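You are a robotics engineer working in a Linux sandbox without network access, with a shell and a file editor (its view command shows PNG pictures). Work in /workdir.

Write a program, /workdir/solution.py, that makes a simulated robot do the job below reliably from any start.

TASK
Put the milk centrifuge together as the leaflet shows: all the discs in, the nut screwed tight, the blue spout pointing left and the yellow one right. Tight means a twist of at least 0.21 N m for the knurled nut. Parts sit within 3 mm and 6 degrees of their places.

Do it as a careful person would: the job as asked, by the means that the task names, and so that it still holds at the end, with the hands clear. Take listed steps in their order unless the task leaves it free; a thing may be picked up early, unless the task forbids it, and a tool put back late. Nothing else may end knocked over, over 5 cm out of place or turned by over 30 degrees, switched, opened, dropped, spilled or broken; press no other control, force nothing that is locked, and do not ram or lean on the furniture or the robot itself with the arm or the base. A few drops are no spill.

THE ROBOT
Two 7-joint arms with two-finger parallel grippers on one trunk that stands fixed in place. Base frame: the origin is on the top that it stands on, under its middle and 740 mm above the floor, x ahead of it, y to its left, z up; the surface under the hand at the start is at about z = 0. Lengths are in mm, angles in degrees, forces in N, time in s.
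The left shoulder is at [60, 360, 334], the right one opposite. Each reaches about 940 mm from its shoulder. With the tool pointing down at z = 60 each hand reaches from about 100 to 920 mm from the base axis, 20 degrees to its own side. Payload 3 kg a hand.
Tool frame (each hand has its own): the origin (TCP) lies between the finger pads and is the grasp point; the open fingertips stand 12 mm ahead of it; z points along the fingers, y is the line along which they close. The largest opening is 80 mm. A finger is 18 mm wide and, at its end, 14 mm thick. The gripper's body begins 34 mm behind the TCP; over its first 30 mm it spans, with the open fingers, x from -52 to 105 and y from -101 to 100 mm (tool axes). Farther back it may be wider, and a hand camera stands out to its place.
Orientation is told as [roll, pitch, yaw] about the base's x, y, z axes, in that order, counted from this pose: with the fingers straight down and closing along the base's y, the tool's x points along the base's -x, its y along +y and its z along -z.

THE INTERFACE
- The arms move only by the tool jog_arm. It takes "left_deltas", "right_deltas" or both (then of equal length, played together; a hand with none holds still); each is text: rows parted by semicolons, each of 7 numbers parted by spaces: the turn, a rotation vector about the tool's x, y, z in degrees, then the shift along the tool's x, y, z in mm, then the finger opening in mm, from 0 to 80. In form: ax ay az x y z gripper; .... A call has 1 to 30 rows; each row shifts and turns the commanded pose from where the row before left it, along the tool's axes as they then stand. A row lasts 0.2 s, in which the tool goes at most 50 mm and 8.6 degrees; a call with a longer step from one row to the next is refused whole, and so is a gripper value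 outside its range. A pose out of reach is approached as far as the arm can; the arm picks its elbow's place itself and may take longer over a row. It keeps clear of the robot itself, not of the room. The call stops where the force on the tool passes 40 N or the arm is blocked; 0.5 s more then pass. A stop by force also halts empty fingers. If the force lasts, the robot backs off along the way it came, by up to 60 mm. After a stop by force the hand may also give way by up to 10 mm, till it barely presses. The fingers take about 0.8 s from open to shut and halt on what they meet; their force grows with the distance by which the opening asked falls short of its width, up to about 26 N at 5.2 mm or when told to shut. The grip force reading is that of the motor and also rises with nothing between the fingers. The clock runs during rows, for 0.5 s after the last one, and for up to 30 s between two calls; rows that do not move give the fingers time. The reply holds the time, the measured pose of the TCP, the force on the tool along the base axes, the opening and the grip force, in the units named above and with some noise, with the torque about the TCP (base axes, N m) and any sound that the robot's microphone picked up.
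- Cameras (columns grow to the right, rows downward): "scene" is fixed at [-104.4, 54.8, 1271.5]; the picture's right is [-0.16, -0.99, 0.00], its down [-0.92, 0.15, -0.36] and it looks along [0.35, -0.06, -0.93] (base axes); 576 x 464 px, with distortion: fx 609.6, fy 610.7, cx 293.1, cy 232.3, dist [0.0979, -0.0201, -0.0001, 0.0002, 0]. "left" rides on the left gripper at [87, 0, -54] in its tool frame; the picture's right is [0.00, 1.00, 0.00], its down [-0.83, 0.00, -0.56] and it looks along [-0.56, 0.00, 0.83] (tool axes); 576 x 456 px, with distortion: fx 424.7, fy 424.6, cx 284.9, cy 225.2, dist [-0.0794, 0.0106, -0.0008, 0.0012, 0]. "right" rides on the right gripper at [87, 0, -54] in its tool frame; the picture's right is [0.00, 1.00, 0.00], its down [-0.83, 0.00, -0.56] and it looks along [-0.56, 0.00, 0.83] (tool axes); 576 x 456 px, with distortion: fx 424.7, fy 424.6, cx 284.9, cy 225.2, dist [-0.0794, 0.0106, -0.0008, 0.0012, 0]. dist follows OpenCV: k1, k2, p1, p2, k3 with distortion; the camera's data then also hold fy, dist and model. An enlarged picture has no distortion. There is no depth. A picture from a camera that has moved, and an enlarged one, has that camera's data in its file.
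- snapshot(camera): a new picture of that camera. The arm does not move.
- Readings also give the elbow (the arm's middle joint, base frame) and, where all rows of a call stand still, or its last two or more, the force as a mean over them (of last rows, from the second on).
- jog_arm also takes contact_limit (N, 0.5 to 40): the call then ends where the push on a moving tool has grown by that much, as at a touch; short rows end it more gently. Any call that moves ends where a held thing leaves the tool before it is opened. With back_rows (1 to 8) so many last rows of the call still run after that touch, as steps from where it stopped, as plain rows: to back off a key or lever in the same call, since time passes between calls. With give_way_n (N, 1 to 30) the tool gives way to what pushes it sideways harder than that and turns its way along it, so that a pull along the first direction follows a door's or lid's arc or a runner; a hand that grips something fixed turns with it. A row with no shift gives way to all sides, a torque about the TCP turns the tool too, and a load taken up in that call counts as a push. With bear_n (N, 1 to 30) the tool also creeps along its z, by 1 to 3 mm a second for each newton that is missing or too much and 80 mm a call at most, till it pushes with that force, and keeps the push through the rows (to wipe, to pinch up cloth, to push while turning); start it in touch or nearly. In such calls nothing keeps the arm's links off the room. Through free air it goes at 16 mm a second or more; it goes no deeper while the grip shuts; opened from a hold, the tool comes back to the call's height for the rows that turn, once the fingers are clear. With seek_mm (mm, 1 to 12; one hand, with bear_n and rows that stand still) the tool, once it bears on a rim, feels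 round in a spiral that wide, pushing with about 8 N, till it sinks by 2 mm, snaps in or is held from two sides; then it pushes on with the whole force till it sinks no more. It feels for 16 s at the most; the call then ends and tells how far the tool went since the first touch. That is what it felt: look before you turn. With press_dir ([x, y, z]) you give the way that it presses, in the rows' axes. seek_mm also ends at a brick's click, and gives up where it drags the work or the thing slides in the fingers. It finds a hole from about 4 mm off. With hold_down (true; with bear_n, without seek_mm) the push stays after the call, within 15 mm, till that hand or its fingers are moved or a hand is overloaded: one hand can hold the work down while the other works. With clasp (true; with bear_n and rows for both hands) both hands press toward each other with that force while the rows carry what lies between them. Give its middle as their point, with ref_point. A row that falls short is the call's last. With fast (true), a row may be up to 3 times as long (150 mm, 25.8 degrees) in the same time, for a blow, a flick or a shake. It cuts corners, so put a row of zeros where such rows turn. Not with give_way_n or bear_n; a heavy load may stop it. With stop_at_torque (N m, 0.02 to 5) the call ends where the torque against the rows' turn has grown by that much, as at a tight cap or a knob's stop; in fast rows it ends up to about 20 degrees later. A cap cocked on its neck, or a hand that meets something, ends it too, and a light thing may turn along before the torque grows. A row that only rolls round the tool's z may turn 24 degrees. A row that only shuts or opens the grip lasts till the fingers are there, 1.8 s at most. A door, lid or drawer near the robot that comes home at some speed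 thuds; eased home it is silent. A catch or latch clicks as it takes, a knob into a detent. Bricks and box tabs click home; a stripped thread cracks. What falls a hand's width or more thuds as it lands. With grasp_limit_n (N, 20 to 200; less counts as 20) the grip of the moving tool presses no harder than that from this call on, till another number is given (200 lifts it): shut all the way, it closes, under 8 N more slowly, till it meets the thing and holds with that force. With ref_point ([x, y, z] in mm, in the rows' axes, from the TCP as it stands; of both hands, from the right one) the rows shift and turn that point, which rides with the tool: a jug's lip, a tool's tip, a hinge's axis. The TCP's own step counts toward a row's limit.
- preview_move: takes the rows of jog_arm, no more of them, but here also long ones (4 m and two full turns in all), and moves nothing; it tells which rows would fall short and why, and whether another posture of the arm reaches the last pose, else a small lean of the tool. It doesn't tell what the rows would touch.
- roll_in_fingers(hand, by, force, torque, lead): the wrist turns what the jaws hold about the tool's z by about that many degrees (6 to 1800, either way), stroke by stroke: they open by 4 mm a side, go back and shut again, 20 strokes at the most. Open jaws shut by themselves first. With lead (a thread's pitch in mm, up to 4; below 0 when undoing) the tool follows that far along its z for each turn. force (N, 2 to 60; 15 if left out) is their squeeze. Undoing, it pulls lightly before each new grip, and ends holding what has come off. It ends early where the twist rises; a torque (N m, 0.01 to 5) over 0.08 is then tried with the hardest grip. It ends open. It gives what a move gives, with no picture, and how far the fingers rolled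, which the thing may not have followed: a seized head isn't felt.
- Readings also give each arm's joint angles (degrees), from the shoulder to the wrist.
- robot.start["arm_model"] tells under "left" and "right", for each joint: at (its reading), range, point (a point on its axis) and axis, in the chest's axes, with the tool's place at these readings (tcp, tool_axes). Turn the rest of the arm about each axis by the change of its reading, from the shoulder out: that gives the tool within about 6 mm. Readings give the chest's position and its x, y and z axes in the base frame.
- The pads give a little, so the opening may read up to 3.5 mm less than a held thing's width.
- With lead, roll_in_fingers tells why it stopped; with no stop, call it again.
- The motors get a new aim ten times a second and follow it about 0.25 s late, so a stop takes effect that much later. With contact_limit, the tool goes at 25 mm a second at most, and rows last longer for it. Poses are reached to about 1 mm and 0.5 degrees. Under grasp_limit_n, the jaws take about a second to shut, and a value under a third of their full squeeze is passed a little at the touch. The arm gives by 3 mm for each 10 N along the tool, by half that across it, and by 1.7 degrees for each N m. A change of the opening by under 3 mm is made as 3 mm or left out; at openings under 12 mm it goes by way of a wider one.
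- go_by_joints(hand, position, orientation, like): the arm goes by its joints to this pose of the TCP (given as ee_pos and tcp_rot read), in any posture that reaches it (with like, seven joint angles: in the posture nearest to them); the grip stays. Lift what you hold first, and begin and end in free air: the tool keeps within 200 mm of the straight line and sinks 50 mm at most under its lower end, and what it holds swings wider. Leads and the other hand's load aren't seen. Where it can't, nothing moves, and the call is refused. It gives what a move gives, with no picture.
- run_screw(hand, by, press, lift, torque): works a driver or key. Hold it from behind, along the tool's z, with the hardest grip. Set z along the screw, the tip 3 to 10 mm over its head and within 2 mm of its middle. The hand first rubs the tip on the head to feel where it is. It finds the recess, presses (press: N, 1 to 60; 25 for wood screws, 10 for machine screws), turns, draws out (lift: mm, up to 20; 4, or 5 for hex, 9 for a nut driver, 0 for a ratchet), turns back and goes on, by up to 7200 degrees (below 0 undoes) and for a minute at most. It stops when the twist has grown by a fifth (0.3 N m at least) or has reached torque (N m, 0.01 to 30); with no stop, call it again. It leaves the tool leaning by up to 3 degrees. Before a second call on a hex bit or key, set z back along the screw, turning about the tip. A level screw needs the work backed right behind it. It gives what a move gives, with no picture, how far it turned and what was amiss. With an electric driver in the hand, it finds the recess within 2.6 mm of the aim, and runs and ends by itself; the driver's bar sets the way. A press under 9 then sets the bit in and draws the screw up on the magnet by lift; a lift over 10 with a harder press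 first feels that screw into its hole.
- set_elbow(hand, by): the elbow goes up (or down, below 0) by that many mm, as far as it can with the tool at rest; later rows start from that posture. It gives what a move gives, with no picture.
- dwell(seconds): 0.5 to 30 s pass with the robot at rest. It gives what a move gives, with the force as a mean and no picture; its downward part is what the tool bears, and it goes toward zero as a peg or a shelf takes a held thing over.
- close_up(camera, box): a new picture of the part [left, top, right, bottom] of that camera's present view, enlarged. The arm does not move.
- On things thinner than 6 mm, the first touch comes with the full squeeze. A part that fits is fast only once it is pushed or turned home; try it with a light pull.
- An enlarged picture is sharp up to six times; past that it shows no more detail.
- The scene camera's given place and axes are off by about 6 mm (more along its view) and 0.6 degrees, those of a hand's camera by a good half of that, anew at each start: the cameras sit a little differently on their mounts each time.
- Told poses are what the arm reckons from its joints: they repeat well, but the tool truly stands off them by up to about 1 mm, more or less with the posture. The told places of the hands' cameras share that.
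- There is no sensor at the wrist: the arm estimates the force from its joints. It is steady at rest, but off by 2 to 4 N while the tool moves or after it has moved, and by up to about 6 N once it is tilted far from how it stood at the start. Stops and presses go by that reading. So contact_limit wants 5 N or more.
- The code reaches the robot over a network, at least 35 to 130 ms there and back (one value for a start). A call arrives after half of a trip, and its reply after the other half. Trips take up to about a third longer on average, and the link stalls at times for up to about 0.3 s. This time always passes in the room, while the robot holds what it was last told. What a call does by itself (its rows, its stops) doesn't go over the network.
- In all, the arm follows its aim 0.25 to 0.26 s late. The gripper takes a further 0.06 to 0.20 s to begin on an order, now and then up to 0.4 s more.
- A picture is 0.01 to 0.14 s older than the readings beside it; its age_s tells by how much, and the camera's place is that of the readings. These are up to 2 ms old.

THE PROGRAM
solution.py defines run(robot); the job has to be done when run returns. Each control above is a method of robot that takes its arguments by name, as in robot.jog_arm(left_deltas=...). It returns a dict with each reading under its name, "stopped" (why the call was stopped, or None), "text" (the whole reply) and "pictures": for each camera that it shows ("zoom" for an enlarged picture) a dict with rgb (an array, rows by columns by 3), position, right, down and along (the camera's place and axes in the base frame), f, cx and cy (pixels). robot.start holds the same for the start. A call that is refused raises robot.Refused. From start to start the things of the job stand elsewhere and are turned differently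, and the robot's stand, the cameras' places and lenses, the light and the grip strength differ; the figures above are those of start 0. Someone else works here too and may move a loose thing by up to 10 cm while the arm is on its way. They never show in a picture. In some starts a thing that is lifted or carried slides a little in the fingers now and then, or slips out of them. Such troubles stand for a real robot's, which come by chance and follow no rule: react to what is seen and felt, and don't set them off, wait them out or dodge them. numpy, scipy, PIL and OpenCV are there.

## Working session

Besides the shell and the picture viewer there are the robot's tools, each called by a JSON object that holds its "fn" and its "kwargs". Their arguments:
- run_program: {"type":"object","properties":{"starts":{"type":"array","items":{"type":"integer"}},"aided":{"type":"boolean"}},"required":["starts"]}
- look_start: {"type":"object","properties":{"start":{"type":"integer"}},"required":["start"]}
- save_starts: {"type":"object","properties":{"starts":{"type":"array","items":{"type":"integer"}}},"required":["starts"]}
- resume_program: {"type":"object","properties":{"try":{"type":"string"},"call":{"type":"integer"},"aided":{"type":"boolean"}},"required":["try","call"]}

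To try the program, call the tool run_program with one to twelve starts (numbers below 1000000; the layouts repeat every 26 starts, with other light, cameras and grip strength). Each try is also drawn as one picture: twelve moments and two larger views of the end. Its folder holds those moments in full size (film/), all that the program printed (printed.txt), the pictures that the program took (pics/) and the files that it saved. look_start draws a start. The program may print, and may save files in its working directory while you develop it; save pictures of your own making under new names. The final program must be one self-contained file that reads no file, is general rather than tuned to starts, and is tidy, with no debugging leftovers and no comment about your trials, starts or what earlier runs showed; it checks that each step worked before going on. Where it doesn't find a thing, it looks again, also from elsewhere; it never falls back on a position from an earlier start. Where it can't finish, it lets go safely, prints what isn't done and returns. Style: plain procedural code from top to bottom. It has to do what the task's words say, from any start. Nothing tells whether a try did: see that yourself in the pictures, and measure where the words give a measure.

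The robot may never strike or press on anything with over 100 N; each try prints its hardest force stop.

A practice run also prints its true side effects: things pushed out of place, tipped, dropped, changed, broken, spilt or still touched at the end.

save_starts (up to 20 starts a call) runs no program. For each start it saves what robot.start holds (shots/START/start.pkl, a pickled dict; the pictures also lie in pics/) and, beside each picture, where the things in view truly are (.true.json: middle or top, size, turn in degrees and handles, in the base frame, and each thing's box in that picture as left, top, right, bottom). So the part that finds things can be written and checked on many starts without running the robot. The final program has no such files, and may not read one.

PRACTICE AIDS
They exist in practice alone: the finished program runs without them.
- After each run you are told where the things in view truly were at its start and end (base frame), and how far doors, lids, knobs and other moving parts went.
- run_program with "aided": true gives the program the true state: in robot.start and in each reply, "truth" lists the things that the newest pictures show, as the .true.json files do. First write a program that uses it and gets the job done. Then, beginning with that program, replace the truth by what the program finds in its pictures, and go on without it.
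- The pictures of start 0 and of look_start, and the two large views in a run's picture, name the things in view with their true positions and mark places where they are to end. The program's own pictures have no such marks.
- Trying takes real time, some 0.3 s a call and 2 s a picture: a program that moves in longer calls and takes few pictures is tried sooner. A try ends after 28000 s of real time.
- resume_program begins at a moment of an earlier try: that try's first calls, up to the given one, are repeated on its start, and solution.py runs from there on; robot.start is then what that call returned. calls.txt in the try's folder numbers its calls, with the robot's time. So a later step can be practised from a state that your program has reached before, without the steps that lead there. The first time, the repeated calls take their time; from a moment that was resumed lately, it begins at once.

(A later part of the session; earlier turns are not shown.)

{"fn": "run_program", "kwargs": {"starts": [128,138,139,140,141,142,143,144,145,146]}}

```text
start 128: the program ran to its end; ended at 1143 s after 869 calls; force stops 1, the hardest at 40 N; side effects: none; picture: runs/052_start128/film.png
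truly, at the start (base frame, mm): bowl base middle [535.0, 100.0, 28.0], turned -58.0 degrees; rubber ring middle [543.0, 567.0, 4.0], turned 163.0 degrees; feed cone middle [506.0, 296.0, 24.0], turned 20.0 degrees; cone disc middle [196.0, 350.0, 7.0], turned 23.0 degrees; cone disc middle [303.0, 370.0, 25.0], turned -91.0 degrees; cone disc middle [302.0, 288.0, 25.0], turned -91.0 degrees; cone disc middle [300.0, 206.0, 25.0], turned -91.0 degrees; cone disc middle [387.0, 450.0, 25.0], turned -91.0 degrees; cone disc middle [385.0, 368.0, 25.0], turned -91.0 degrees; cone disc middle [383.0, 286.0, 25.0], turned -91.0 degrees; brass top disc middle [425.0, 82.0, 11.0], turned 82.0 degrees; bowl hood middle [496.0, 429.0, 26.0], turned 16.0 degrees; skim milk spout middle [183.0, -175.0, 26.0], turned 67.0 degrees; cream spout middle [221.0, -391.0, 19.0], turned 39.0 degrees; float chamber middle [333.0, -193.0, 21.0], turned -95.0 degrees; milk bowl middle [517.0, -348.0, 36.0], turned -124.0 degrees
truly, at the end (base frame, mm): skim milk spout middle [311.0, 28.0, 98.0], turned -90.0 degrees; cream spout middle [310.0, -28.0, 137.0], turned -91.0 degrees; float chamber middle [310.0, 0.0, 171.0], turned 175.0 degrees; red float middle [310.0, 1.0, 177.0], turned 49.0 degrees; milk bowl middle [309.0, -1.0, 222.0], turned -123.0 degrees; tap plug middle [310.0, 0.0, 237.0], turned -90.0 degrees
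The centrifuge is put together.

start 138: the program ran to its end; ended at 1189 s after 886 calls; force stops 0; side effects: none; picture: runs/052_start138/film.png
truly, at the start (base frame, mm): bowl base middle [532.0, 13.0, 28.0], turned -166.0 degrees; rubber ring middle [526.0, 162.0, 4.0], turned -12.0 degrees; feed cone middle [587.0, 397.0, 24.0], turned -51.0 degrees; cone disc middle [219.0, 391.0, 7.0], turned 29.0 degrees; cone disc middle [194.0, 282.0, 7.0], turned 43.0 degrees; cone disc middle [293.0, 260.0, 25.0], turned -90.0 degrees; cone disc middle [293.0, 178.0, 25.0], turned -90.0 degrees; cone disc middle [374.0, 424.0, 25.0], turned -90.0 degrees; cone disc middle [374.0, 342.0, 25.0], turned -90.0 degrees; cone disc middle [375.0, 260.0, 25.0], turned -90.0 degrees; brass top disc middle [415.0, 108.0, 11.0], turned -16.0 degrees; bowl hood middle [518.0, 267.0, 26.0], turned 155.0 degrees; skim milk spout middle [204.0, -240.0, 26.0], turned -169.0 degrees; cream spout middle [281.0, -424.0, 19.0], turned 83.0 degrees; float chamber middle [388.0, -171.0, 21.0], turned -97.0 degrees; red float middle [421.0, -546.0, 8.0], turned -4.0 degrees
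truly, at the end (base frame, mm): skim milk spout middle [310.0, 28.0, 98.0], turned -90.0 degrees; cream spout middle [310.0, -28.0, 137.0], turned -90.0 degrees; float chamber middle [310.0, 1.0, 171.0], turned -95.0 degrees; red float middle [311.0, 2.0, 177.0], turned 86.0 degrees; milk bowl middle [309.0, 1.0, 222.0], turned -73.0 degrees; tap plug middle [310.0, 1.0, 237.0], turned 90.0 degrees
Setback: the nut has tipped in the fingers.
Setback: the chamber is not where it was.
The centrifuge is put together.

start 139: the program ran to its end; ended at 1267 s after 965 calls; force stops 0; side effects: none; picture: runs/052_start139/film.png
truly, at the start (base frame, mm): bowl base middle [549.0, 5.0, 28.0], turned -43.0 degrees; rubber ring middle [356.0, 464.0, 4.0], turned 99.0 degrees; feed cone middle [546.0, 230.0, 24.0], turned 149.0 degrees; cone disc middle [220.0, 369.0, 7.0], turned 121.0 degrees; cone disc middle [299.0, 281.0, 25.0], turned -90.0 degrees; cone disc middle [299.0, 199.0, 25.0], turned -90.0 degrees; cone disc middle [254.0, 97.0, 12.0], turned 21.0 degrees; cone disc middle [381.0, 363.0, 25.0], turned -90.0 degrees; cone disc middle [381.0, 281.0, 25.0], turned -90.0 degrees; cone disc middle [381.0, 199.0, 25.0], turned -90.0 degrees; brass top disc middle [398.0, 36.0, 11.0], turned -30.0 degrees; bowl hood middle [556.0, 349.0, 26.0], turned 34.0 degrees; skim milk spout middle [268.0, -288.0, 26.0], turned 2.0 degrees; cream spout middle [277.0, -461.0, 19.0], turned 32.0 degrees; float chamber middle [197.0, -34.0, 21.0], turned -22.0 degrees; red float middle [485.0, -578.0, 8.0], turned 128.0 degrees
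truly, at the end (base frame, mm): skim milk spout middle [311.0, -22.0, 98.0], turned -90.0 degrees; cream spout middle [311.0, -78.0, 137.0], turned -89.0 degrees; float chamber middle [310.0, -50.0, 171.0], turned -22.0 degrees; milk bowl middle [311.0, -51.0, 222.0], turned -174.0 degrees; tap plug middle [311.0, -50.0, 237.0], turned 90.0 degrees
Setback: the nut does not come up.
Setback: the yellow spout points 3 degrees off.
The centrifuge is put together.

start 140: the program ran to its end; ended at 1200 s after 913 calls; force stops 0; side effects: none; picture: runs/052_start140/film.png
truly, at the start (base frame, mm): bowl base middle [549.0, -37.0, 28.0], turned 104.0 degrees; rubber ring middle [253.0, 348.0, 4.0], turned -62.0 degrees; feed cone middle [618.0, 160.0, 24.0], turned 76.0 degrees; cone disc middle [324.0, 218.0, 25.0], turned -86.0 degrees; cone disc middle [211.0, 81.0, 7.0], turned -75.0 degrees; cone disc middle [337.0, 55.0, 25.0], turned -86.0 degrees; cone disc middle [293.0, -37.0, 12.0], turned -98.0 degrees; cone disc middle [406.0, 225.0, 25.0], turned -86.0 degrees; cone disc middle [413.0, 143.0, 25.0], turned -86.0 degrees; cone disc middle [419.0, 61.0, 25.0], turned -86.0 degrees; brass top disc middle [408.0, -146.0, 11.0], turned 132.0 degrees; bowl hood middle [599.0, 64.0, 26.0], turned 95.0 degrees; skim milk spout middle [283.0, -387.0, 26.0], turned 114.0 degrees; float chamber middle [443.0, -292.0, 21.0], turned 159.0 degrees; milk bowl middle [468.0, -561.0, 36.0], turned -93.0 degrees; tap plug middle [551.0, -243.0, 41.0], turned 155.0 degrees
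truly, at the end (base frame, mm): skim milk spout middle [310.0, -172.0, 98.0], turned -90.0 degrees; cream spout middle [311.0, -228.0, 137.0], turned -88.0 degrees; float chamber middle [310.0, -201.0, 171.0], turned 162.0 degrees; milk bowl middle [310.0, -201.0, 222.0], turned -64.0 degrees; tap plug middle [310.0, -201.0, 237.0], turned 91.0 degrees
The centrifuge is put together.

start 141: the program ran to its end; ended at 1841 s after 1143 calls; force stops 0; side effects: none; picture: runs/052_start141/film.png
truly, at the start (base frame, mm): bowl base middle [424.0, 50.0, 28.0], turned 77.0 degrees; rubber ring middle [519.0, 527.0, 4.0], turned 16.0 degrees; feed cone middle [553.0, 129.0, 24.0], turned 66.0 degrees; cone disc middle [264.0, 481.0, 25.0], turned -87.0 degrees; cone disc middle [268.0, 399.0, 25.0], turned -87.0 degrees; cone disc middle [272.0, 317.0, 25.0], turned -87.0 degrees; cone disc middle [299.0, 194.0, 14.0], turned -166.0 degrees; cone disc middle [346.0, 485.0, 25.0], turned -87.0 degrees; cone disc middle [350.0, 403.0, 25.0], turned -87.0 degrees; cone disc middle [353.0, 321.0, 25.0], turned -87.0 degrees; brass top disc middle [448.0, 167.0, 11.0], turned -88.0 degrees; bowl hood middle [533.0, 398.0, 26.0], turned 58.0 degrees; skim milk spout middle [248.0, -54.0, 26.0], turned -45.0 degrees; cream spout middle [231.0, -258.0, 19.0], turned -76.0 degrees; float chamber middle [408.0, -107.0, 21.0], turned -88.0 degrees; red float middle [610.0, -249.0, 8.0], turned -79.0 degrees
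truly, at the end (base frame, mm): bowl base middle [310.0, 100.0, 110.0], turned 70.0 degrees; rubber ring middle [310.0, 100.0, 92.0], turned -50.0 degrees; bowl hood middle [311.0, 100.0, 122.0], turned 59.0 degrees; skim milk spout middle [248.0, -54.0, 26.0], turned -45.0 degrees; cream spout middle [585.0, 472.0, 19.0], turned 27.0 degrees; float chamber middle [408.0, -107.0, 21.0], turned -88.0 degrees; red float middle [610.0, -249.0, 8.0], turned -79.0 degrees; milk bowl middle [570.0, -398.0, 36.0], turned 66.0 degrees; tap plug middle [528.0, -220.0, 41.0], turned 38.0 degrees; knurled nut middle [521.0, 20.0, 7.0], turned 14.0 degrees
Setback: the right arm was stopped on its way: stopped (right hand): the held thing left the tool; the commanded pose is now the measured one.
Setback: the nut has tipped in the fingers.
Setback: the nut has tipped in the fingers.
Setback: the right arm was stopped on its way: stopped (right hand): the held thing left the tool; the commanded pose is now the measured one.
Setback: the fingers have missed the nut.
Setback: the fingers have missed the nut.
Setback: something has been moved.
Setback: the nut has tipped in the fingers.
Setback: the nut does not take the thread.
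Not done: nut, blue spout, yellow spout, chamber, float, tank, tap, pressing the tap home, centring the tank.

start 142: the program ran to its end; ended at 1417 s after 1047 calls; force stops 0; side effects: none; picture: runs/052_start142/film.png
truly, at the start (base frame, mm): bowl base middle [499.0, 147.0, 28.0], turned -173.0 degrees; rubber ring middle [580.0, 295.0, 4.0], turned 167.0 degrees; feed cone middle [541.0, -190.0, 24.0], turned 31.0 degrees; cone disc middle [232.0, 214.0, 7.0], turned -92.0 degrees; cone disc middle [206.0, 100.0, 7.0], turned -53.0 degrees; cone disc middle [299.0, 49.0, 25.0], turned -90.0 degrees; cone disc middle [299.0, -33.0, 25.0], turned -90.0 degrees; cone disc middle [381.0, 213.0, 25.0], turned -90.0 degrees; cone disc middle [381.0, 131.0, 25.0], turned -90.0 degrees; cone disc middle [381.0, 49.0, 25.0], turned -90.0 degrees; brass top disc middle [381.0, -33.0, 29.0], turned -90.0 degrees; bowl hood middle [596.0, 168.0, 26.0], turned -3.0 degrees; skim milk spout middle [269.0, -379.0, 26.0], turned 128.0 degrees; cream spout middle [148.0, -546.0, 19.0], turned 177.0 degrees; float chamber middle [480.0, -302.0, 21.0], turned -173.0 degrees; red float middle [487.0, -597.0, 8.0], turned -177.0 degrees
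truly, at the end (base frame, mm): skim milk spout middle [310.0, -172.0, 98.0], turned -90.0 degrees; cream spout middle [310.0, -228.0, 137.0], turned -89.0 degrees; float chamber middle [311.0, -200.0, 171.0], turned -176.0 degrees; milk bowl middle [311.0, -201.0, 222.0], turned -53.0 degrees; tap plug middle [312.0, -201.0, 237.0], turned 90.0 degrees
Setback: the base does not come up.
Setback: the base does not come up.
Setback: the base does not come up.
Setback: the yellow spout points 5 degrees off.
The centrifuge is put together.

start 143: the program ran to its end; ended at 1529 s after 908 calls; force stops 0; side effects: none; picture: runs/052_start143/film.png
truly, at the start (base frame, mm): bowl base middle [453.0, 220.0, 28.0], turned -81.0 degrees; rubber ring middle [541.0, 398.0, 4.0], turned -2.0 degrees; feed cone middle [453.0, 408.0, 24.0], turned 79.0 degrees; cone disc middle [202.0, 490.0, 11.0], turned -40.0 degrees; cone disc middle [247.0, 363.0, 25.0], turned -82.0 degrees; cone disc middle [258.0, 282.0, 25.0], turned -82.0 degrees; cone disc middle [282.0, 142.0, 11.0], turned 112.0 degrees; cone disc middle [329.0, 374.0, 25.0], turned -82.0 degrees; cone disc middle [340.0, 293.0, 25.0], turned -82.0 degrees; brass top disc middle [350.0, 212.0, 29.0], turned -82.0 degrees; bowl hood middle [647.0, 436.0, 26.0], turned -14.0 degrees; skim milk spout middle [204.0, -193.0, 26.0], turned 42.0 degrees; cream spout middle [256.0, -406.0, 19.0], turned -32.0 degrees; float chamber middle [475.0, 53.0, 21.0], turned 0.0 degrees; red float middle [412.0, -149.0, 8.0], turned 77.0 degrees; milk bowl middle [595.0, -399.0, 36.0], turned -71.0 degrees
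truly, at the end (base frame, mm): bowl base middle [310.0, 0.0, 110.0], turned -101.0 degrees; bowl hood middle [310.0, 0.0, 122.0], turned -75.0 degrees; skim milk spout middle [204.0, -193.0, 26.0], turned 42.0 degrees; cream spout middle [256.0, -406.0, 19.0], turned -32.0 degrees; float chamber middle [475.0, 53.0, 21.0], turned 0.0 degrees; red float middle [412.0, -149.0, 8.0], turned 77.0 degrees; milk bowl middle [595.0, -399.0, 36.0], turned -71.0 degrees; tap plug middle [401.0, -266.0, 41.0], turned 147.0 degrees; knurled nut middle [543.0, -493.0, 7.0], turned -14.0 degrees
Setback: the right arm was stopped on its way: stopped (right hand): the held thing left the tool; the commanded pose is now the measured one.
Setback: the nut is not where it was.
Setback: the nut is not where it was.
Setback: the nut is not where it was.
Setback: the nut is not where it was.
Setback: the nut is not where it was.
Setback: the nut is not where it was.
Setback: the nut is not where it was.
Setback: the nut is not where it was.
Not done: nut, blue spout, yellow spout, chamber, float, tank, tap, pressing the tap home, centring the tank.

start 144: the program ran to its end; ended at 1313 s after 962 calls; force stops 0; side effects: none; picture: runs/052_start144/film.png
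truly, at the start (base frame, mm): bowl base middle [418.0, 52.0, 28.0], turned -45.0 degrees; rubber ring middle [522.0, 164.0, 4.0], turned 102.0 degrees; feed cone middle [519.0, 41.0, 24.0], turned 95.0 degrees; cone disc middle [355.0, 499.0, 7.0], turned -116.0 degrees; cone disc middle [277.0, 324.0, 25.0], turned -92.0 degrees; cone disc middle [275.0, 242.0, 25.0], turned -92.0 degrees; cone disc middle [273.0, 160.0, 25.0], turned -92.0 degrees; cone disc middle [483.0, 390.0, 7.0], turned -141.0 degrees; cone disc middle [359.0, 322.0, 25.0], turned -92.0 degrees; cone disc middle [357.0, 240.0, 25.0], turned -92.0 degrees; brass top disc middle [355.0, 158.0, 29.0], turned -92.0 degrees; bowl hood middle [509.0, 300.0, 26.0], turned 0.0 degrees; skim milk spout middle [284.0, -184.0, 26.0], turned -83.0 degrees; cream spout middle [218.0, -369.0, 19.0], turned -76.0 degrees; float chamber middle [433.0, -166.0, 21.0], turned -91.0 degrees; red float middle [513.0, -451.0, 8.0], turned -10.0 degrees
truly, at the end (base frame, mm): bowl base middle [310.0, 1.0, 110.0], turned -86.0 degrees; bowl hood middle [310.0, 0.0, 122.0], turned -31.0 degrees; skim milk spout middle [309.0, 29.0, 98.0], turned -90.0 degrees; cream spout middle [309.0, -26.0, 137.0], turned -91.0 degrees; float chamber middle [310.0, 1.0, 171.0], turned -91.0 degrees; milk bowl middle [310.0, 0.0, 222.0], turned -92.0 degrees; tap plug middle [310.0, 0.0, 237.0], turned 89.0 degrees; knurled nut middle [310.0, 0.0, 155.0], turned -127.0 degrees
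Setback: the yellow spout points 3 degrees off.
The centrifuge is put together.

start 145: the program ran to its end; ended at 1120 s after 869 calls; force stops 0; side effects: none; picture: runs/052_start145/film.png
truly, at the start (base frame, mm): bowl base middle [494.0, -168.0, 28.0], turned 103.0 degrees; rubber ring middle [459.0, 442.0, 4.0], turned -74.0 degrees; feed cone middle [537.0, 240.0, 24.0], turned -114.0 degrees; cone disc middle [229.0, 335.0, 7.0], turned -146.0 degrees; cone disc middle [211.0, 189.0, 7.0], turned 56.0 degrees; cone disc middle [299.0, 149.0, 25.0], turned -90.0 degrees; cone disc middle [299.0, 67.0, 25.0], turned -90.0 degrees; cone disc middle [381.0, 313.0, 25.0], turned -90.0 degrees; cone disc middle [381.0, 231.0, 25.0], turned -90.0 degrees; cone disc middle [381.0, 149.0, 25.0], turned -90.0 degrees; brass top disc middle [381.0, 67.0, 29.0], turned -90.0 degrees; bowl hood middle [662.0, 246.0, 26.0], turned 26.0 degrees; skim milk spout middle [193.0, -244.0, 26.0], turned 26.0 degrees; cream spout middle [181.0, -550.0, 19.0], turned 56.0 degrees; float chamber middle [697.0, -433.0, 21.0], turned 29.0 degrees; red float middle [445.0, -607.0, 8.0], turned 85.0 degrees
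truly, at the end (base frame, mm): bowl base middle [310.0, -100.0, 110.0], turned 147.0 degrees; rubber ring middle [310.0, -100.0, 92.0], turned -85.0 degrees; bowl hood middle [311.0, -100.0, 122.0], turned -36.0 degrees; skim milk spout middle [311.0, -72.0, 98.0], turned -90.0 degrees; cream spout middle [311.0, -128.0, 137.0], turned -88.0 degrees; milk bowl middle [310.0, -100.0, 222.0], turned -66.0 degrees; tap plug middle [311.0, -100.0, 237.0], turned -91.0 degrees; knurled nut middle [310.0, -100.0, 155.0], turned -117.0 degrees
The centrifuge is put together.

start 146: the program ran to its end; ended at 1260 s after 933 calls; force stops 0; side effects: none; picture: runs/052_start146/film.png
truly, at the start (base frame, mm): bowl base middle [474.0, 185.0, 28.0], turned -138.0 degrees; feed cone middle [641.0, 470.0, 24.0], turned -66.0 degrees; cone disc middle [232.0, 381.0, 25.0], turned -88.0 degrees; cone disc middle [235.0, 299.0, 25.0], turned -88.0 degrees; cone disc middle [238.0, 217.0, 25.0], turned -88.0 degrees; cone disc middle [208.0, 65.0, 7.0], turned -126.0 degrees; cone disc middle [475.0, 382.0, 7.0], turned -20.0 degrees; cone disc middle [317.0, 301.0, 25.0], turned -88.0 degrees; cone disc middle [320.0, 219.0, 25.0], turned -88.0 degrees; brass top disc middle [414.0, 63.0, 11.0], turned -19.0 degrees; bowl hood middle [642.0, 369.0, 26.0], turned -60.0 degrees; skim milk spout middle [226.0, -169.0, 26.0], turned 8.0 degrees; cream spout middle [375.0, -396.0, 19.0], turned 23.0 degrees; float chamber middle [390.0, -149.0, 21.0], turned -58.0 degrees; milk bowl middle [591.0, -387.0, 36.0], turned 21.0 degrees; tap plug middle [484.0, -89.0, 41.0], turned -85.0 degrees
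truly, at the end (base frame, mm): bowl hood middle [309.0, 0.0, 122.0], turned -61.0 degrees; skim milk spout middle [311.0, 28.0, 98.0], turned -91.0 degrees; cream spout middle [310.0, -29.0, 137.0], turned -91.0 degrees; float chamber middle [310.0, 0.0, 171.0], turned -61.0 degrees; milk bowl middle [310.0, 0.0, 222.0], turned -6.0 degrees; tap plug middle [310.0, 0.0, 237.0], turned -90.0 degrees; knurled nut middle [310.0, 0.0, 155.0], turned -15.0 degrees
Setback: the nut is not where it was.
The centrifuge is put together.
```

```bash
cd /workdir; cp solution.py final_052.py; ls runs/052_start143 runs/052_start143/pics | head -20; ls runs/052_start143/pics/*.png | wc -l; tail -n 260 runs/052_start143/calls.txt | awk '{printf "%s:%s:%s ", $1,$2,substr($4,1,4)}'; echo; sed -n '/^def lose/,/^def measure/p' solution.py
```

```text
runs/052_start143:
calls.txt
film
film.png
pics
printed.txt
solution.py

runs/052_start143/pics:
000_left.json
000_left.png
000_right.json
000_right.png
000_scene.json
000_scene.png
006_left.json
006_left.png
008_left.json
008_left.png
011_left.json
271
647:976.4:snap 648:979.3:go_b 649:980.4:go_b 650:980.4:prev 651:981.6:jog_ 652:981.7:snap 653:982.9:jog_ 654:982.9:snap 655:985.0:jog_ 656:986.2:go_b 657:988.9:go_b 658:989.0:snap 659:993.4:go_b 660:993.4:snap 661:998.7:go_b 662:998.8:snap 663:1003.4:go_b 664:1003.5:snap 665:1007.6:go_b 666:1007.6:snap 667:1012.3:go_b 668:1014.9:go_b 669:1015.0:snap 670:1019.8:go_b 671:1019.9:snap 672:1025.5:go_b 673:1027.8:go_b 674:1027.9:snap 675:1032.4:go_b 676:1032.5:snap 677:1036.5:go_b 678:1039.1:go_b 679:1040.9:go_b 680:1041.0:snap 681:1045.8:go_b 682:1048.4:go_b 683:1051.1:go_b 684:1053.8:go_b 685:1053.8:snap 686:1058.1:go_b 687:1058.2:snap 688:1064.1:go_b 689:1066.7:go_b 690:1066.8:snap 691:1071.1:go_b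 692:1071.1:snap 693:1075.7:go_b 694:1078.2:go_b 695:1078.2:snap 696:1082.9:go_b 697:1083.0:snap 698:1089.0:go_b 699:1091.6:go_b 700:1091.7:snap 701:1095.6:go_b 702:1095.7:snap 703:1100.1:go_b 704:1100.2:snap 705:1105.0:go_b 706:1107.8:go_b 707:1109.8:go_b 708:1109.9:snap 709:1115.9:go_b 710:1116.0:snap 711:1120.3:go_b 712:1120.4:snap 713:1124.9:go_b 714:1125.0:snap 715:1129.3:go_b 716:1129.4:snap 717:1134.0:go_b 718:1136.9:go_b 719:1137.0:snap 720:1139.7:go_b 721:1140.8:go_b 722:1140.8:prev 723:1142.0:jog_ 724:1142.1:snap 725:1143.1:jog_ 726:1143.2:snap 727:1146.0:jog_ 728:1147.2:go_b 729:1149.6:go_b 730:1149.7:snap 731:1154.0:go_b 732:1154.1:snap 733:1160.1:go_b 734:1160.2:snap 735:1163.1:go_b 736:1164.2:go_b 737:1164.2:prev 738:1165.4:jog_ 739:1165.5:snap 740:1166.5:jog_ 741:1166.6:snap 742:1168.7:jog_ 743:1169.9:go_b 744:1172.6:go_b 745:1172.7:snap 746:1177.0:go_b 747:1177.1:snap 748:1182.3:go_b 749:1182.3:snap 750:1187.6:go_b 751:1187.7:snap 752:1193.1:go_b 753:1193.2:snap 754:1197.5:go_b 755:1197.6:snap 756:1202.6:go_b 757:1202.7:snap 758:1208.6:go_b 759:1208.7:snap 760:1213.5:go_b 761:1216.1:go_b 762:1216.2:snap 763:1221.8:go_b 764:1224.1:go_b 765:1224.2:snap 766:1228.8:go_b 767:1228.9:snap 768:1233.7:go_b 769:1236.2:go_b 770:1236.3:snap 771:1240.9:go_b 772:1241.0:snap 773:1246.9:go_b 774:1249.5:go_b 775:1249.6:snap 776:1253.9:go_b 777:1254.0:snap 778:1258.5:go_b 779:1261.0:go_b 780:1261.0:snap 781:1267.1:go_b 782:1269.9:go_b 783:1272.5:go_b 784:1275.2:go_b 785:1275.3:snap 786:1280.2:go_b 787:1282.2:go_b 788:1284.2:go_b 789:1284.3:snap 790:1288.1:go_b 791:1288.2:snap 792:1292.9:go_b 793:1295.1:go_b 794:1297.2:go_b 795:1297.3:snap 796:1302.5:go_b 797:1304.7:go_b 798:1308.2:go_b 799:1308.2:snap 800:1313.7:go_b 801:1315.7:go_b 802:1315.7:snap 803:1320.0:go_b 804:1320.1:snap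 805:1324.4:go_b 806:1324.5:snap 807:1329.3:go_b 808:1329.4:snap 809:1334.9:go_b 810:1337.1:go_b 811:1337.2:snap 812:1339.8:go_b 813:1341.6:go_b 814:1341.6:prev 815:1342.8:jog_ 816:1342.9:snap 817:1344.0:jog_ 818:1344.1:snap 819:1346.1:jog_ 820:1347.3:go_b 821:1349.7:go_b 822:1349.8:snap 823:1354.2:go_b 824:1354.3:snap 825:1360.6:go_b 826:1360.7:snap 827:1363.6:go_b 828:1364.6:go_b 829:1364.7:prev 830:1365.9:jog_ 831:1366.0:snap 832:1367.0:jog_ 833:1367.1:snap 834:1369.1:jog_ 835:1370.3:go_b 836:1373.1:go_b 837:1373.2:snap 838:1377.6:go_b 839:1377.7:snap 840:1383.1:go_b 841:1383.2:snap 842:1388.6:go_b 843:1388.6:snap 844:1393.2:go_b 845:1393.3:snap 846:1397.3:go_b 847:1397.4:snap 848:1402.1:go_b 849:1404.7:go_b 850:1404.7:snap 851:1409.4:go_b 852:1409.5:snap 853:1415.1:go_b 854:1417.4:go_b 855:1417.5:snap 856:1422.2:go_b 857:1422.3:snap 858:1426.9:go_b 859:1429.4:go_b 860:1429.5:snap 861:1433.5:go_b 862:1433.6:snap 863:1439.4:go_b 864:1442.0:go_b 865:1442.1:snap 866:1446.4:go_b 867:1446.5:snap 868:1451.0:go_b 869:1453.5:go_b 870:1453.5:snap 871:1457.9:go_b 872:1458.0:snap 873:1462.7:go_b 874:1462.8:snap 875:1467.5:go_b 876:1470.0:go_b 877:1472.5:go_b 878:1472.6:snap 879:1477.1:go_b 880:1477.2:snap 881:1482.2:go_b 882:1482.3:snap 883:1487.7:go_b 884:1489.5:go_b 885:1491.3:go_b 886:1491.4:snap 887:1497.0:go_b 888:1497.1:snap 889:1501.3:go_b 890:1501.4:snap 891:1505.5:go_b 892:1505.6:snap 893:1509.7:go_b 894:1509.8:snap 895:1514.3:go_b 896:1517.2:go_b 897:1517.3:snap 898:1520.2:go_b 899:1521.2:go_b 900:1521.2:prev 901:1522.4:jog_ 902:1522.5:snap 903:1523.5:jog_ 904:1523.6:snap 905:1525.7:jog_ 906:1528.8:go_b 
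def lose(thing, why):
    """Notes that a thing is not where it was taken to be."""
    forget(thing)
    now.mistaken.append(thing)
    now.hints = [thing.pose[:2, 3]]
    raise Setback(why)


def look_at(place, distance, slant=0):
    """A list with a view of the place by either hand; it is empty if neither gets there."""
    hand = 'left' if place[1] > 0 else 'right'
    view = look_down(hand, place, distance, slant) or look_down(OTHER[hand], place, distance, slant)
    return [view] if view else []


def by_its_tube(views, T):
    """The blue spout's pose: its ring is the same both ways round, but its tube slopes toward the foot."""
    def support(T):
        return locate(views, 'tube', T, (0.5, 0.5, 0.5, 0, 0, 2), [(PARTS['blue spout'], T)])[1] + 0.02 * T[2, 2]

    return max(T, T @ pose(49.7 * Z, turn(0, 180)), key=support)


def search(hints):
    """Looks for the missing parts, first where the hints say and then all over the table.

    What shows from above must also show from the side, which tells as well which way up it lies.
    A faint sighting counts only if there is no better one, and the less the farther it is from a hint.
    """
    y, stances, faint = now.machine[1, 3], [rests, landings, tumbles], []
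    around = [hint + 130 * heading(angle)[:2] for hint in hints for angle in (0, 90, 180, 270)]
    all_over = [(ahead, y + aside) for aside in (-480, -240, 0, 240, 480) for ahead in (250, 520)]
    for place in [*hints, *around, *all_over]:
        if not missing():
            return
        views = look_at(place, 430)
        for thing in find(views, 3 * missing(), stances):
            if thing.name in missing() and could_be(thing) and not overlaps(thing, faint):
                middle = middle_of(thing)
                closer = look_at(middle, 230 + 2 * PARTS[thing.name].radius, 30) or look_at(middle, 400, 25)
                for found in find(views + closer, [thing.name], stances, middle):
                    if found.name == 'blue spout':
                        found.pose = by_its_tube(closer, found.pose)
                    (now.loose if found.score > 0.34 else faint).append(found)

    def doubt(thing):
        return min([length(middle_of(thing) - hint) for hint in hints], default=0) / 2000 - thing.score

    for thing in sorted(faint, key=doubt):
        if thing.name in missing() and could_be(thing):
            now.loose.append(thing)
    now.mistaken = []


def review(hand, thing):
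    """Makes sure that a thing and its neighbours still are where they were; says whether they are."""
    view = look_down(hand, thing.pose[:2, 3], 430)
    moved = []
    for other in now.loose if view else ():
        if apart(other.pose, thing.pose) < 170 + PARTS[other.name].radius and showing([view], other.name, other.pose):
            seen = examine([view], other.name, other.pose)
            if seen.support < 0.2 or apart(seen.pose, other.pose) > 6:
                moved.append(other)
    for other in moved:
        forget(other)
    if moved:
        search([other.pose[:2, 3] for other in moved])
    for other in moved:
        again = [new for new in now.loose if new.name == other.name and length((new.pose - other.pose)[:3, 3]) < 5]
        if not again:
            return False
        forget(again[0])
        now.loose.append(other)
    return True


def measure(view, thing, spread):
```

View /workdir/runs/052_start143/film.png

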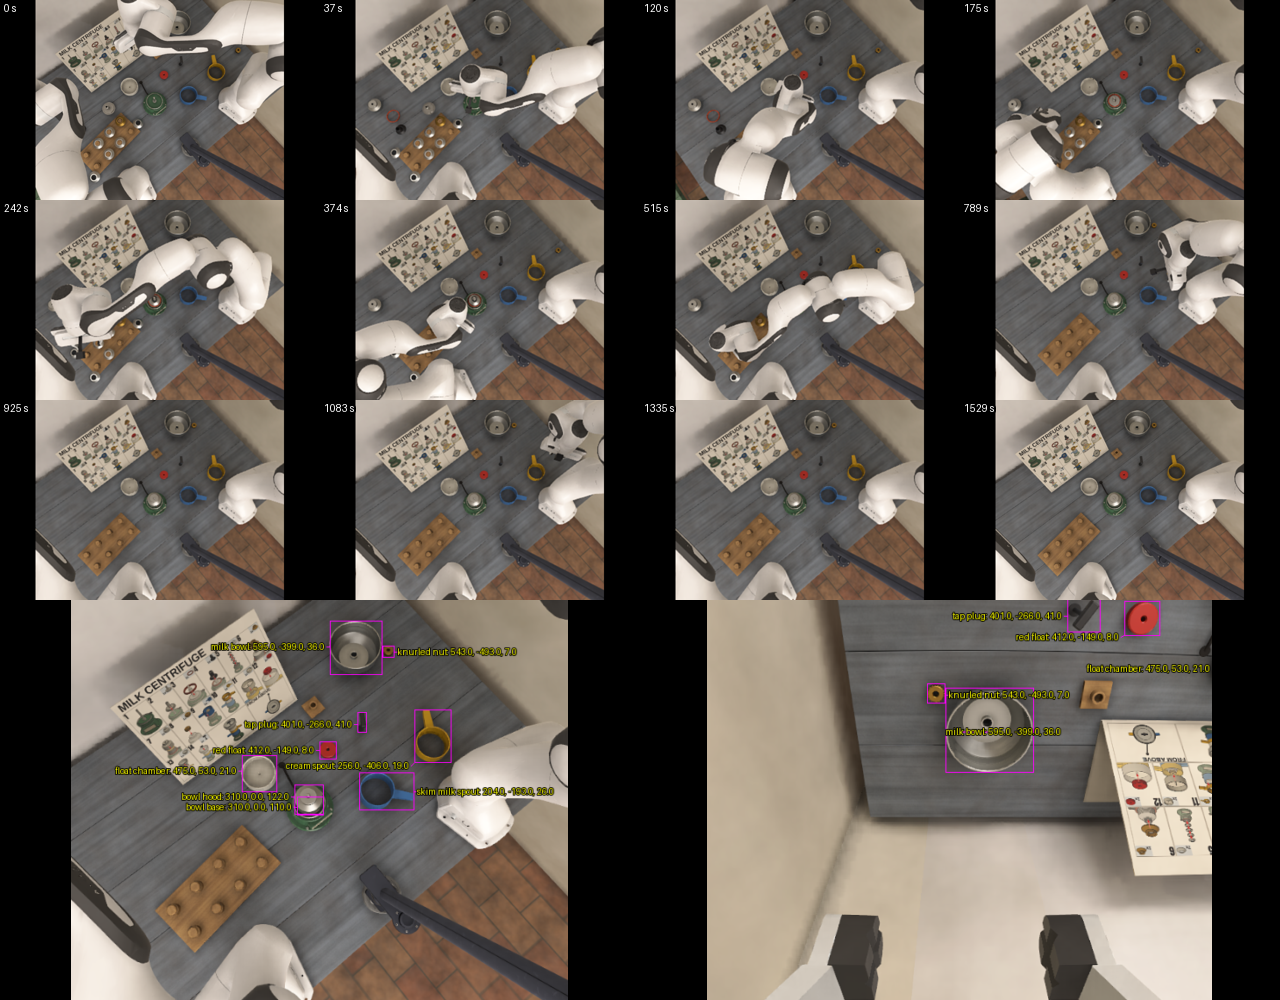

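View /workdir/runs/052_start141/film.png

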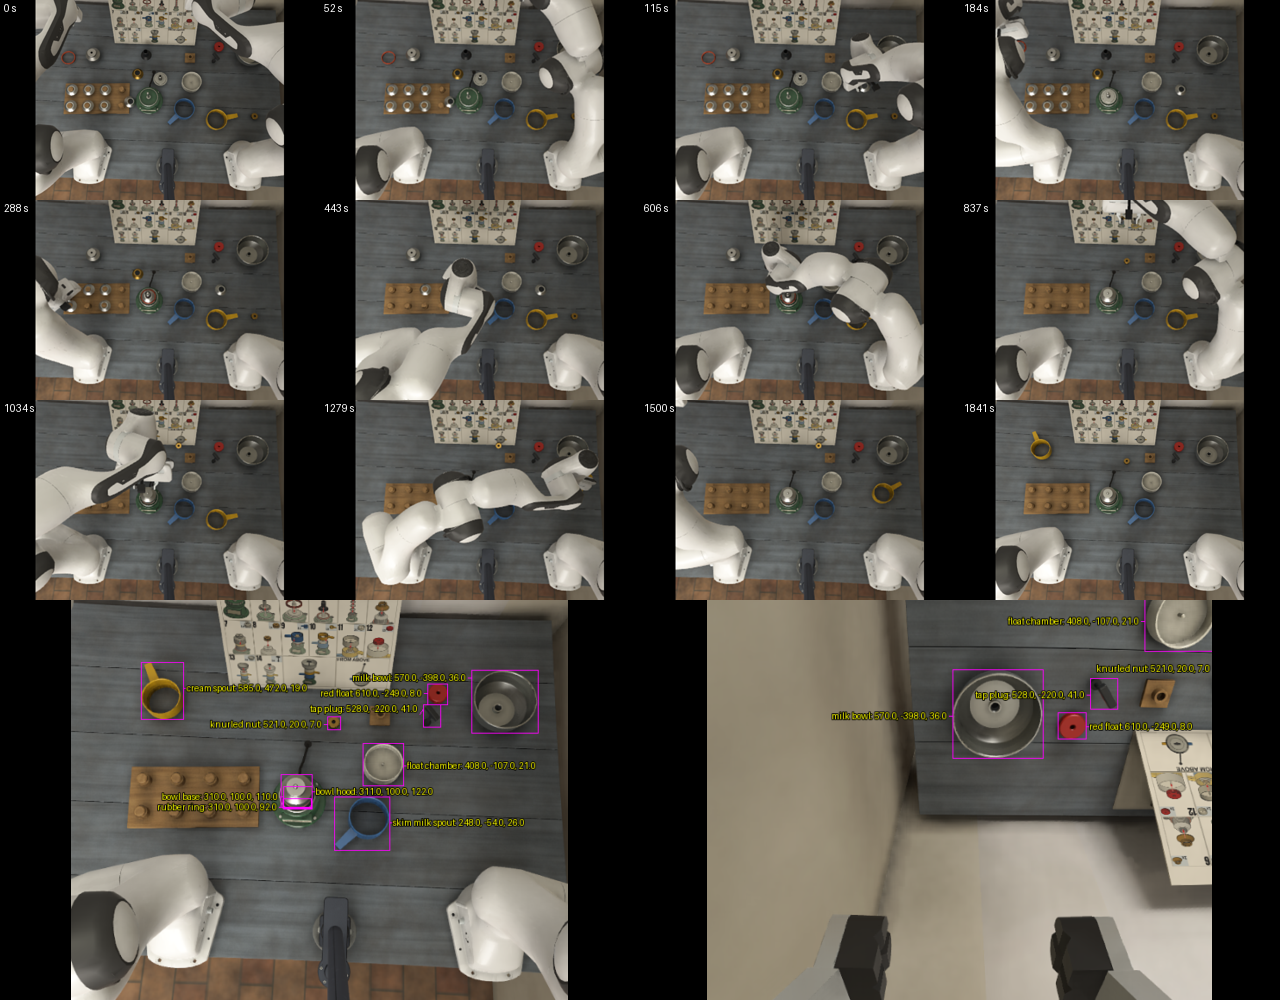

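```bash
cd /workdir && cat lab.py | head -70; python3 - <<'E'
from PIL import Image, ImageDraw
import glob
def mont(run,cs,out,w=4,s=0.8):
    ims=[]
    for c in cs:
        f=glob.glob('runs/%s/pics/%03d_*.png'%(run,c))
        if not f: print('no',c);continue
        im=Image.open(f[0]).convert('RGB');im=im.resize((int(576*s),int(456*s)));ImageDraw.Draw(im).text((5,5),f[0][-14:],fill=(255,0,255));ims.append(im)
    W,H=ims[0].size;M=Image.new('RGB',(W*w,H*((len(ims)+w-1)//w)))
    for k,im in enumerate(ims): M.paste(im,(k%w*W,k//w*H))
    M.save(out)
mont('052_start143',[652,654,724,726,739,741,902,904],'v/s.png')
E
awk '$2>680{printf "%s:%s:%s ", $1,int($2),substr($4,1,4)}' runs/052_start141/calls.txt | cut -c1-9000
```

```text
"""offline access to logged runs, with all of the sources loaded"""
import pickle,time,sys,json,glob,os
from PIL import Image
import tl
for f in sorted(glob.glob('src/*.py')):
    if 'z_dev' not in f: exec(compile(open(f).read(),f,'exec'))
np.set_printoptions(precision=1,suppress=True,linewidth=190)
def note(*a): pass
def remember(*a): pass
def eye_of(view): return view.eye if hasattr(view,'eye') else view.told@now.corrections[view.camera]
RUNS={0:'010_start0',**{s:f'015_start{s}' for s in (1,2,3,4)},**{s:f'016_start{s}' for s in range(6,18)}}
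import functools
@functools.lru_cache(None)
def log_of(run): return pickle.load(open(f'runs/{run}/log.pkl','rb'))
def load_state(run,call=None):
    st=log_of(run)['states'];vars(now).update(dict(hints=[],mistaken=[],retries=0,pegs=[]));vars(now).update(pickle.loads(st[min(st) if call is None else call]));now.offsets={h:np.zeros(3) for h in HANDS};now.fixtures=standing(now.fixtures[:,:4]);return min(st) if call is None else call
def snaps(run):
    cs=[int(l.split()[0]) for l in open(f'runs/{run}/calls.txt') if 'snapshot' in l]
    fs=sorted(glob.glob(f'runs/{run}/pics/*.png'),key=lambda f:int(f.split('/')[-1].split('_')[0]))[3:]
    return dict(zip(cs[::-1],fs[::-1]))
def view_at(run,call,w=80,S=None):
    f=(S or snaps(run))[call];h=f.split('_')[-1][:-4];now.reading[h+'_width']=w
    pic=tl.load(f);pl=[e['place'] for e in log_of(run).get('views',[]) if e['call']==call and 'place' in e]
    now.reading[h+'_ee_pos']=pl[0] if pl else (told_pose(pic)@np.linalg.inv(now.mounts[h]))[:3,3]
    v=view_of(h,pic);v.eye=v.told@now.corrections[h];v.call=call;return v
def survey_views(run):
    c=load_state(run);S=snaps(run);vs=[view_at(run,k,80,S) for k in sorted(S) if k<=c]
    return [v for v in vs if v.told[2,3]>500][1:]
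def overlay(view,items,scale=1,crop=None,covers=(),colour=(255,0,255)):
    im=np.clip(view.rgb,0,255).astype(np.uint8)
    im=cv2.resize(im,None,fx=scale,fy=scale,interpolation=cv2.INTER_CUBIC);ps=[]
    for name,T in items:
        Tc=np.linalg.inv(eye_of(view))@T
        p,n=seen_edges(view,PARTS[name],Tc,covers)
        if not len(p): continue
        for u in (pixels(view,apply(Tc,p))+0.5)*scale-0.5:
            ps.append(u);cv2.circle(im,(int(round(u[0])),int(round(u[1]))),0 if scale>=3 or scale<1 else 1,colour,-1)
    if crop and ps:
        c=(np.min(ps,0)+np.max(ps,0))/2;x0=int(np.clip(c[0]-crop/2,0,im.shape[1]-crop));y0=int(np.clip(c[1]-crop/2,0,im.shape[0]-crop));im=im[y0:y0+crop,x0:x0+crop]
    return np.ascontiguousarray(im)
no 652
no 654
no 724
no 726
no 739
no 741
no 902
no 904
524:681:go_b 525:681:prev 526:683:jog_ 527:683:snap 528:683:jog_ 529:683:snap 530:684:jog_ 531:685:jog_ 532:687:jog_ 533:688:jog_ 534:690:jog_ 535:690:snap 536:691:jog_ 537:692:jog_ 538:692:snap 539:695:go_b 540:696:go_b 541:698:go_b 542:700:go_b 543:702:go_b 544:704:jog_ 545:706:jog_ 546:710:go_b 547:710:snap 548:713:go_b 549:713:snap 550:716:go_b 551:716:snap 552:719:go_b 553:719:snap 554:722:go_b 555:724:go_b 556:727:go_b 557:727:snap 558:733:go_b 559:733:snap 560:743:go_b 561:745:go_b 562:748:go_b 563:748:snap 564:752:go_b 565:753:go_b 566:753:prev 567:754:jog_ 568:754:snap 569:755:jog_ 570:755:snap 571:756:jog_ 572:758:jog_ 573:758:jog_ 574:759:jog_ 575:761:jog_ 576:762:jog_ 577:764:jog_ 578:764:snap 579:766:jog_ 580:766:jog_ 581:766:snap 582:768:go_b 583:771:go_b 584:772:go_b 585:772:snap 586:773:jog_ 587:773:snap 588:775:jog_ 589:778:go_b 590:778:snap 591:779:jog_ 592:780:jog_ 593:782:jog_ 594:784:jog_ 595:785:jog_ 596:787:jog_ 597:794:go_b 598:794:snap 599:799:go_b 600:799:prev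 601:801:jog_ 602:801:snap 603:802:jog_ 604:802:snap 605:803:jog_ 606:804:jog_ 607:804:jog_ 608:806:jog_ 609:807:jog_ 610:809:jog_ 611:809:snap 612:810:jog_ 613:812:jog_ 614:812:snap 615:814:go_b 616:815:go_b 617:815:snap 618:816:jog_ 619:816:snap 620:818:jog_ 621:821:go_b 622:821:snap 623:822:jog_ 624:824:jog_ 625:826:jog_ 626:827:jog_ 627:829:jog_ 628:830:jog_ 629:836:go_b 630:836:snap 631:842:go_b 632:842:prev 633:843:jog_ 634:843:snap 635:844:jog_ 636:844:snap 637:845:jog_ 638:846:jog_ 639:847:jog_ 640:848:jog_ 641:849:jog_ 642:850:jog_ 643:852:jog_ 644:852:snap 645:854:jog_ 646:855:jog_ 647:855:snap 648:857:go_b 649:859:jog_ 650:861:jog_ 651:865:go_b 652:866:snap 653:869:go_b 654:869:snap 655:872:go_b 656:872:snap 657:875:go_b 658:875:snap 659:878:go_b 660:880:go_b 661:882:go_b 662:882:snap 663:886:go_b 664:886:snap 665:892:go_b 666:895:go_b 667:895:snap 668:902:go_b 669:903:go_b 670:903:snap 671:908:go_b 672:908:snap 673:914:go_b 674:916:go_b 675:916:snap 676:923:go_b 677:925:go_b 678:925:snap 679:930:go_b 680:930:snap 681:936:go_b 682:938:go_b 683:940:go_b 684:943:go_b 685:944:go_b 686:945:snap 687:952:go_b 688:954:go_b 689:956:go_b 690:956:snap 691:961:go_b 692:963:go_b 693:965:go_b 694:965:snap 695:971:go_b 696:971:snap 697:976:go_b 698:977:go_b 699:980:go_b 700:982:go_b 701:982:snap 702:987:go_b 703:989:go_b 704:989:snap 705:993:go_b 706:993:snap 707:998:go_b 708:1000:go_b 709:1003:go_b 710:1003:snap 711:1009:go_b 712:1010:go_b 713:1013:go_b 714:1015:go_b 715:1018:go_b 716:1018:snap 717:1024:go_b 718:1026:go_b 719:1026:snap 720:1031:go_b 721:1034:go_b 722:1034:snap 723:1038:go_b 724:1038:snap 725:1043:go_b 726:1043:snap 727:1048:go_b 728:1048:snap 729:1052:go_b 730:1052:snap 731:1056:go_b 732:1056:snap 733:1061:go_b 734:1064:go_b 735:1064:snap 736:1067:go_b 737:1069:go_b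 738:1069:prev 739:1070:jog_ 740:1070:snap 741:1073:jog_ 742:1073:snap 743:1074:jog_ 744:1075:jog_ 745:1077:jog_ 746:1078:jog_ 747:1080:jog_ 748:1082:go_b 749:1084:go_b 750:1086:go_b 751:1087:go_b 752:1087:snap 753:1091:go_b 754:1091:snap 755:1096:go_b 756:1099:go_b 757:1100:go_b 758:1100:snap 759:1105:go_b 760:1107:go_b 761:1110:go_b 762:1110:snap 763:1116:go_b 764:1118:go_b 765:1118:snap 766:1124:go_b 767:1124:snap 768:1127:go_b 769:1127:snap 770:1131:go_b 771:1131:snap 772:1137:go_b 773:1137:snap 774:1141:go_b 775:1143:go_b 776:1145:go_b 777:1146:snap 778:1151:go_b 779:1151:snap 780:1156:go_b 781:1158:go_b 782:1160:go_b 783:1162:go_b 784:1164:go_b 785:1164:snap 786:1169:go_b 787:1170:go_b 788:1173:go_b 789:1173:snap 790:1177:go_b 791:1177:snap 792:1182:go_b 793:1185:go_b 794:1185:snap 795:1189:go_b 796:1189:snap 797:1194:go_b 798:1197:go_b 799:1197:snap 800:1202:go_b 801:1204:go_b 802:1204:snap 803:1208:go_b 804:1208:snap 805:1213:go_b 806:1216:go_b 807:1216:snap 808:1222:go_b 809:1224:go_b 810:1224:snap 811:1228:go_b 812:1228:snap 813:1232:go_b 814:1232:snap 815:1236:go_b 816:1236:snap 817:1242:go_b 818:1245:go_b 819:1245:snap 820:1248:go_b 821:1248:prev 822:1250:jog_ 823:1250:snap 824:1251:jog_ 825:1251:snap 826:1252:jog_ 827:1253:jog_ 828:1254:jog_ 829:1254:jog_ 830:1255:jog_ 831:1257:jog_ 832:1259:jog_ 833:1260:jog_ 834:1260:snap 835:1262:jog_ 836:1263:jog_ 837:1263:snap 838:1279:go_b 839:1280:go_b 840:1280:snap 841:1281:jog_ 842:1282:jog_ 843:1284:jog_ 844:1286:jog_ 845:1287:jog_ 846:1289:jog_ 847:1291:go_b 848:1291:snap 849:1298:go_b 850:1298:prev 851:1299:jog_ 852:1299:snap 853:1300:jog_ 854:1300:snap 855:1301:jog_ 856:1302:jog_ 857:1304:jog_ 858:1306:jog_ 859:1307:jog_ 860:1309:jog_ 861:1311:jog_ 862:1313:go_b 863:1316:go_b 864:1319:go_b 865:1319:snap 866:1324:go_b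 867:1324:snap 868:1329:go_b 869:1329:snap 870:1334:go_b 871:1336:go_b 872:1338:go_b 873:1338:snap 874:1344:go_b 875:1347:go_b 876:1349:go_b 877:1349:snap 878:1356:go_b 879:1359:go_b 880:1361:go_b 881:1361:snap 882:1369:go_b 883:1371:go_b 884:1373:go_b 885:1373:snap 886:1378:go_b 887:1378:snap 888:1383:go_b 889:1383:snap 890:1387:go_b 891:1387:snap 892:1392:go_b 893:1392:snap 894:1399:go_b 895:1399:snap 896:1405:go_b 897:1405:snap 898:1412:go_b 899:1412:snap 900:1417:go_b 901:1417:snap 902:1423:go_b 903:1423:snap 904:1427:go_b 905:1430:go_b 906:1432:go_b 907:1434:go_b 908:1434:snap 909:1439:go_b 910:1439:snap 911:1446:go_b 912:1448:go_b 913:1451:go_b 914:1453:go_b 915:1453:snap 916:1459:go_b 917:1459:snap 918:1463:go_b 919:1463:snap 920:1470:go_b 921:1471:go_b 922:1471:snap 923:1476:go_b 924:1478:go_b 925:1478:snap 926:1483:go_b 927:1483:snap 928:1487:go_b 929:1487:snap 930:1491:go_b 931:1491:snap 932:1495:go_b 933:1495:snap 934:1500:go_b 935:1500:snap 936:1504:go_b 937:1507:go_b 938:1507:snap 939:1511:go_b 940:1511:prev 941:1513:jog_ 942:1513:snap 943:1514:jog_ 944:1514:snap 945:1515:jog_ 946:1516:jog_ 947:1518:jog_ 948:1519:jog_ 949:1520:jog_ 950:1520:snap 951:1522:jog_ 952:1524:jog_ 953:1524:snap 954:1533:go_b 955:1535:go_b 956:1538:go_b 957:1540:go_b 958:1540:snap 959:1542:jog_ 960:1543:jog_ 961:1545:jog_ 962:1547:jog_ 963:1549:jog_ 964:1549:jog_ 965:1551:go_b 966:1554:go_b 967:1556:go_b 968:1556:snap 969:1559:go_b 970:1562:go_b 971:1564:go_b 972:1565:snap 973:1568:go_b 974:1568:snap 975:1572:go_b 976:1572:snap 977:1575:go_b 978:1575:snap 979:1579:go_b 980:1579:snap 981:1583:go_b 982:1583:snap 983:1587:go_b 984:1587:snap 985:1591:go_b 986:1591:snap 987:1595:go_b 988:1595:snap 989:1600:go_b 990:1602:go_b 991:1602:snap 992:1606:go_b 993:1606:snap 994:1611:go_b 995:1613:go_b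 996:1613:snap 997:1618:go_b 998:1620:go_b 999:1620:snap 1000:1624:go_b 1001:1624:snap 1002:1628:go_b 1003:1628:snap 1004:1633:go_b 1005:1633:snap 1006:1637:go_b 1007:1637:snap 1008:1642:go_b 1009:1642:snap 1010:1646:go_b 1011:1646:snap 1012:1651:go_b 1013:1651:snap 1014:1655:jog_ 1015:1659:go_b 1016:1662:go_b 1017:1662:snap 1018:1665:go_b 1019:1667:go_b 1020:1669:go_b 1021:1670:go_b 1022:1670:prev 1023:1671:jog_ 1024:1671:snap 1025:1672:jog_ 1026:1672:snap 1027:1673:jog_ 1028:1674:jog_ 1029:1675:jog_ 1030:1676:jog_ 1031:1678:jog_ 1032:1679:jog_ 1033:1679:snap 1034:1681:jog_ 1035:1682:jog_ 1036:1682:snap 1037:1686:go_b 1038:1686:snap 1039:1687:jog_ 1040:1687:snap 1041:1689:jog_ 1042:1693:go_b 1043:1693:snap 1044:1694:jog_ 1045:1696:jog_ 1046:1698:jog_ 1047:1699:jog_ 1048:1701:jog_ 1049:1702:jog_ 1050:1705:go_b 1051:1707:go_b 1052:1709:go_b 1053:1709:snap 1054:1712:go_b 1055:1712:prev 1056:1713:jog_ 1057:1713:snap 1058:1714:jog_ 1059:1715:snap 1060:1715:jog_ 1061:1716:jog_ 1062:1718:jog_ 1063:1719:jog_ 1064:1721:jog_ 1065:1721:snap 1066:1722:jog_ 1067:1724:jog_ 1068:1724:snap 1069:1729:go_b 1070:1730:go_b 1071:1730:snap 1072:1731:jog_ 1073:1731:snap 1074:1731:jog_ 1075:1732:jog_ 1076:1733:jog_ 1077:1735:jog_ 1078:1735:snap 1079:1736:jog_ 1080:1739:jog_ 1081:1740:jog_ 1082:1741:jog_ 1083:1744:jog_ 1084:1745:jog_ 1085:1745:snap 1086:1745:jog_ 1087:1746:jog_ 1088:1748:jog_ 1089:1748:snap 1090:1749:jog_ 1091:1752:jog_ 1092:1754:jog_ 1093:1755:jog_ 1094:1757:jog_ 1095:1758:jog_ 1096:1758:snap 1097:1759:jog_ 1098:1760:jog_ 1099:1762:jog_ 1100:1762:snap 1101:1763:jog_ 1102:1765:jog_ 1103:1767:jog_ 1104:1768:jog_ 1105:1771:jog_ 1106:1772:jog_ 1107:1796:go_b 1108:1802:go_b 1109:1803:jog_ 1110:1807:go_b 1111:1807:snap 1112:1809:jog_ 1113:1809:snap 1114:1812:jog_ 1115:1813:jog_ 1116:1813:snap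 1117:1815:jog_ 1118:1817:jog_ 1119:1820:go_b 1120:1822:jog_ 1121:1827:go_b 1122:1828:go_b 1123:1828:snap 1124:1829:jog_ 1125:1830:jog_ 1126:1833:jog_ 1127:1834:jog_ 1128:1836:jog_ 1129:1837:jog_ 1130:1839:go_b 1131:1841:go_b Traceback (most recent call last):
  File "<stdin>", line 12, in <module>
  File "<stdin>", line 9, in mont
IndexError: list index out of range
```

View /workdir/v/s.png

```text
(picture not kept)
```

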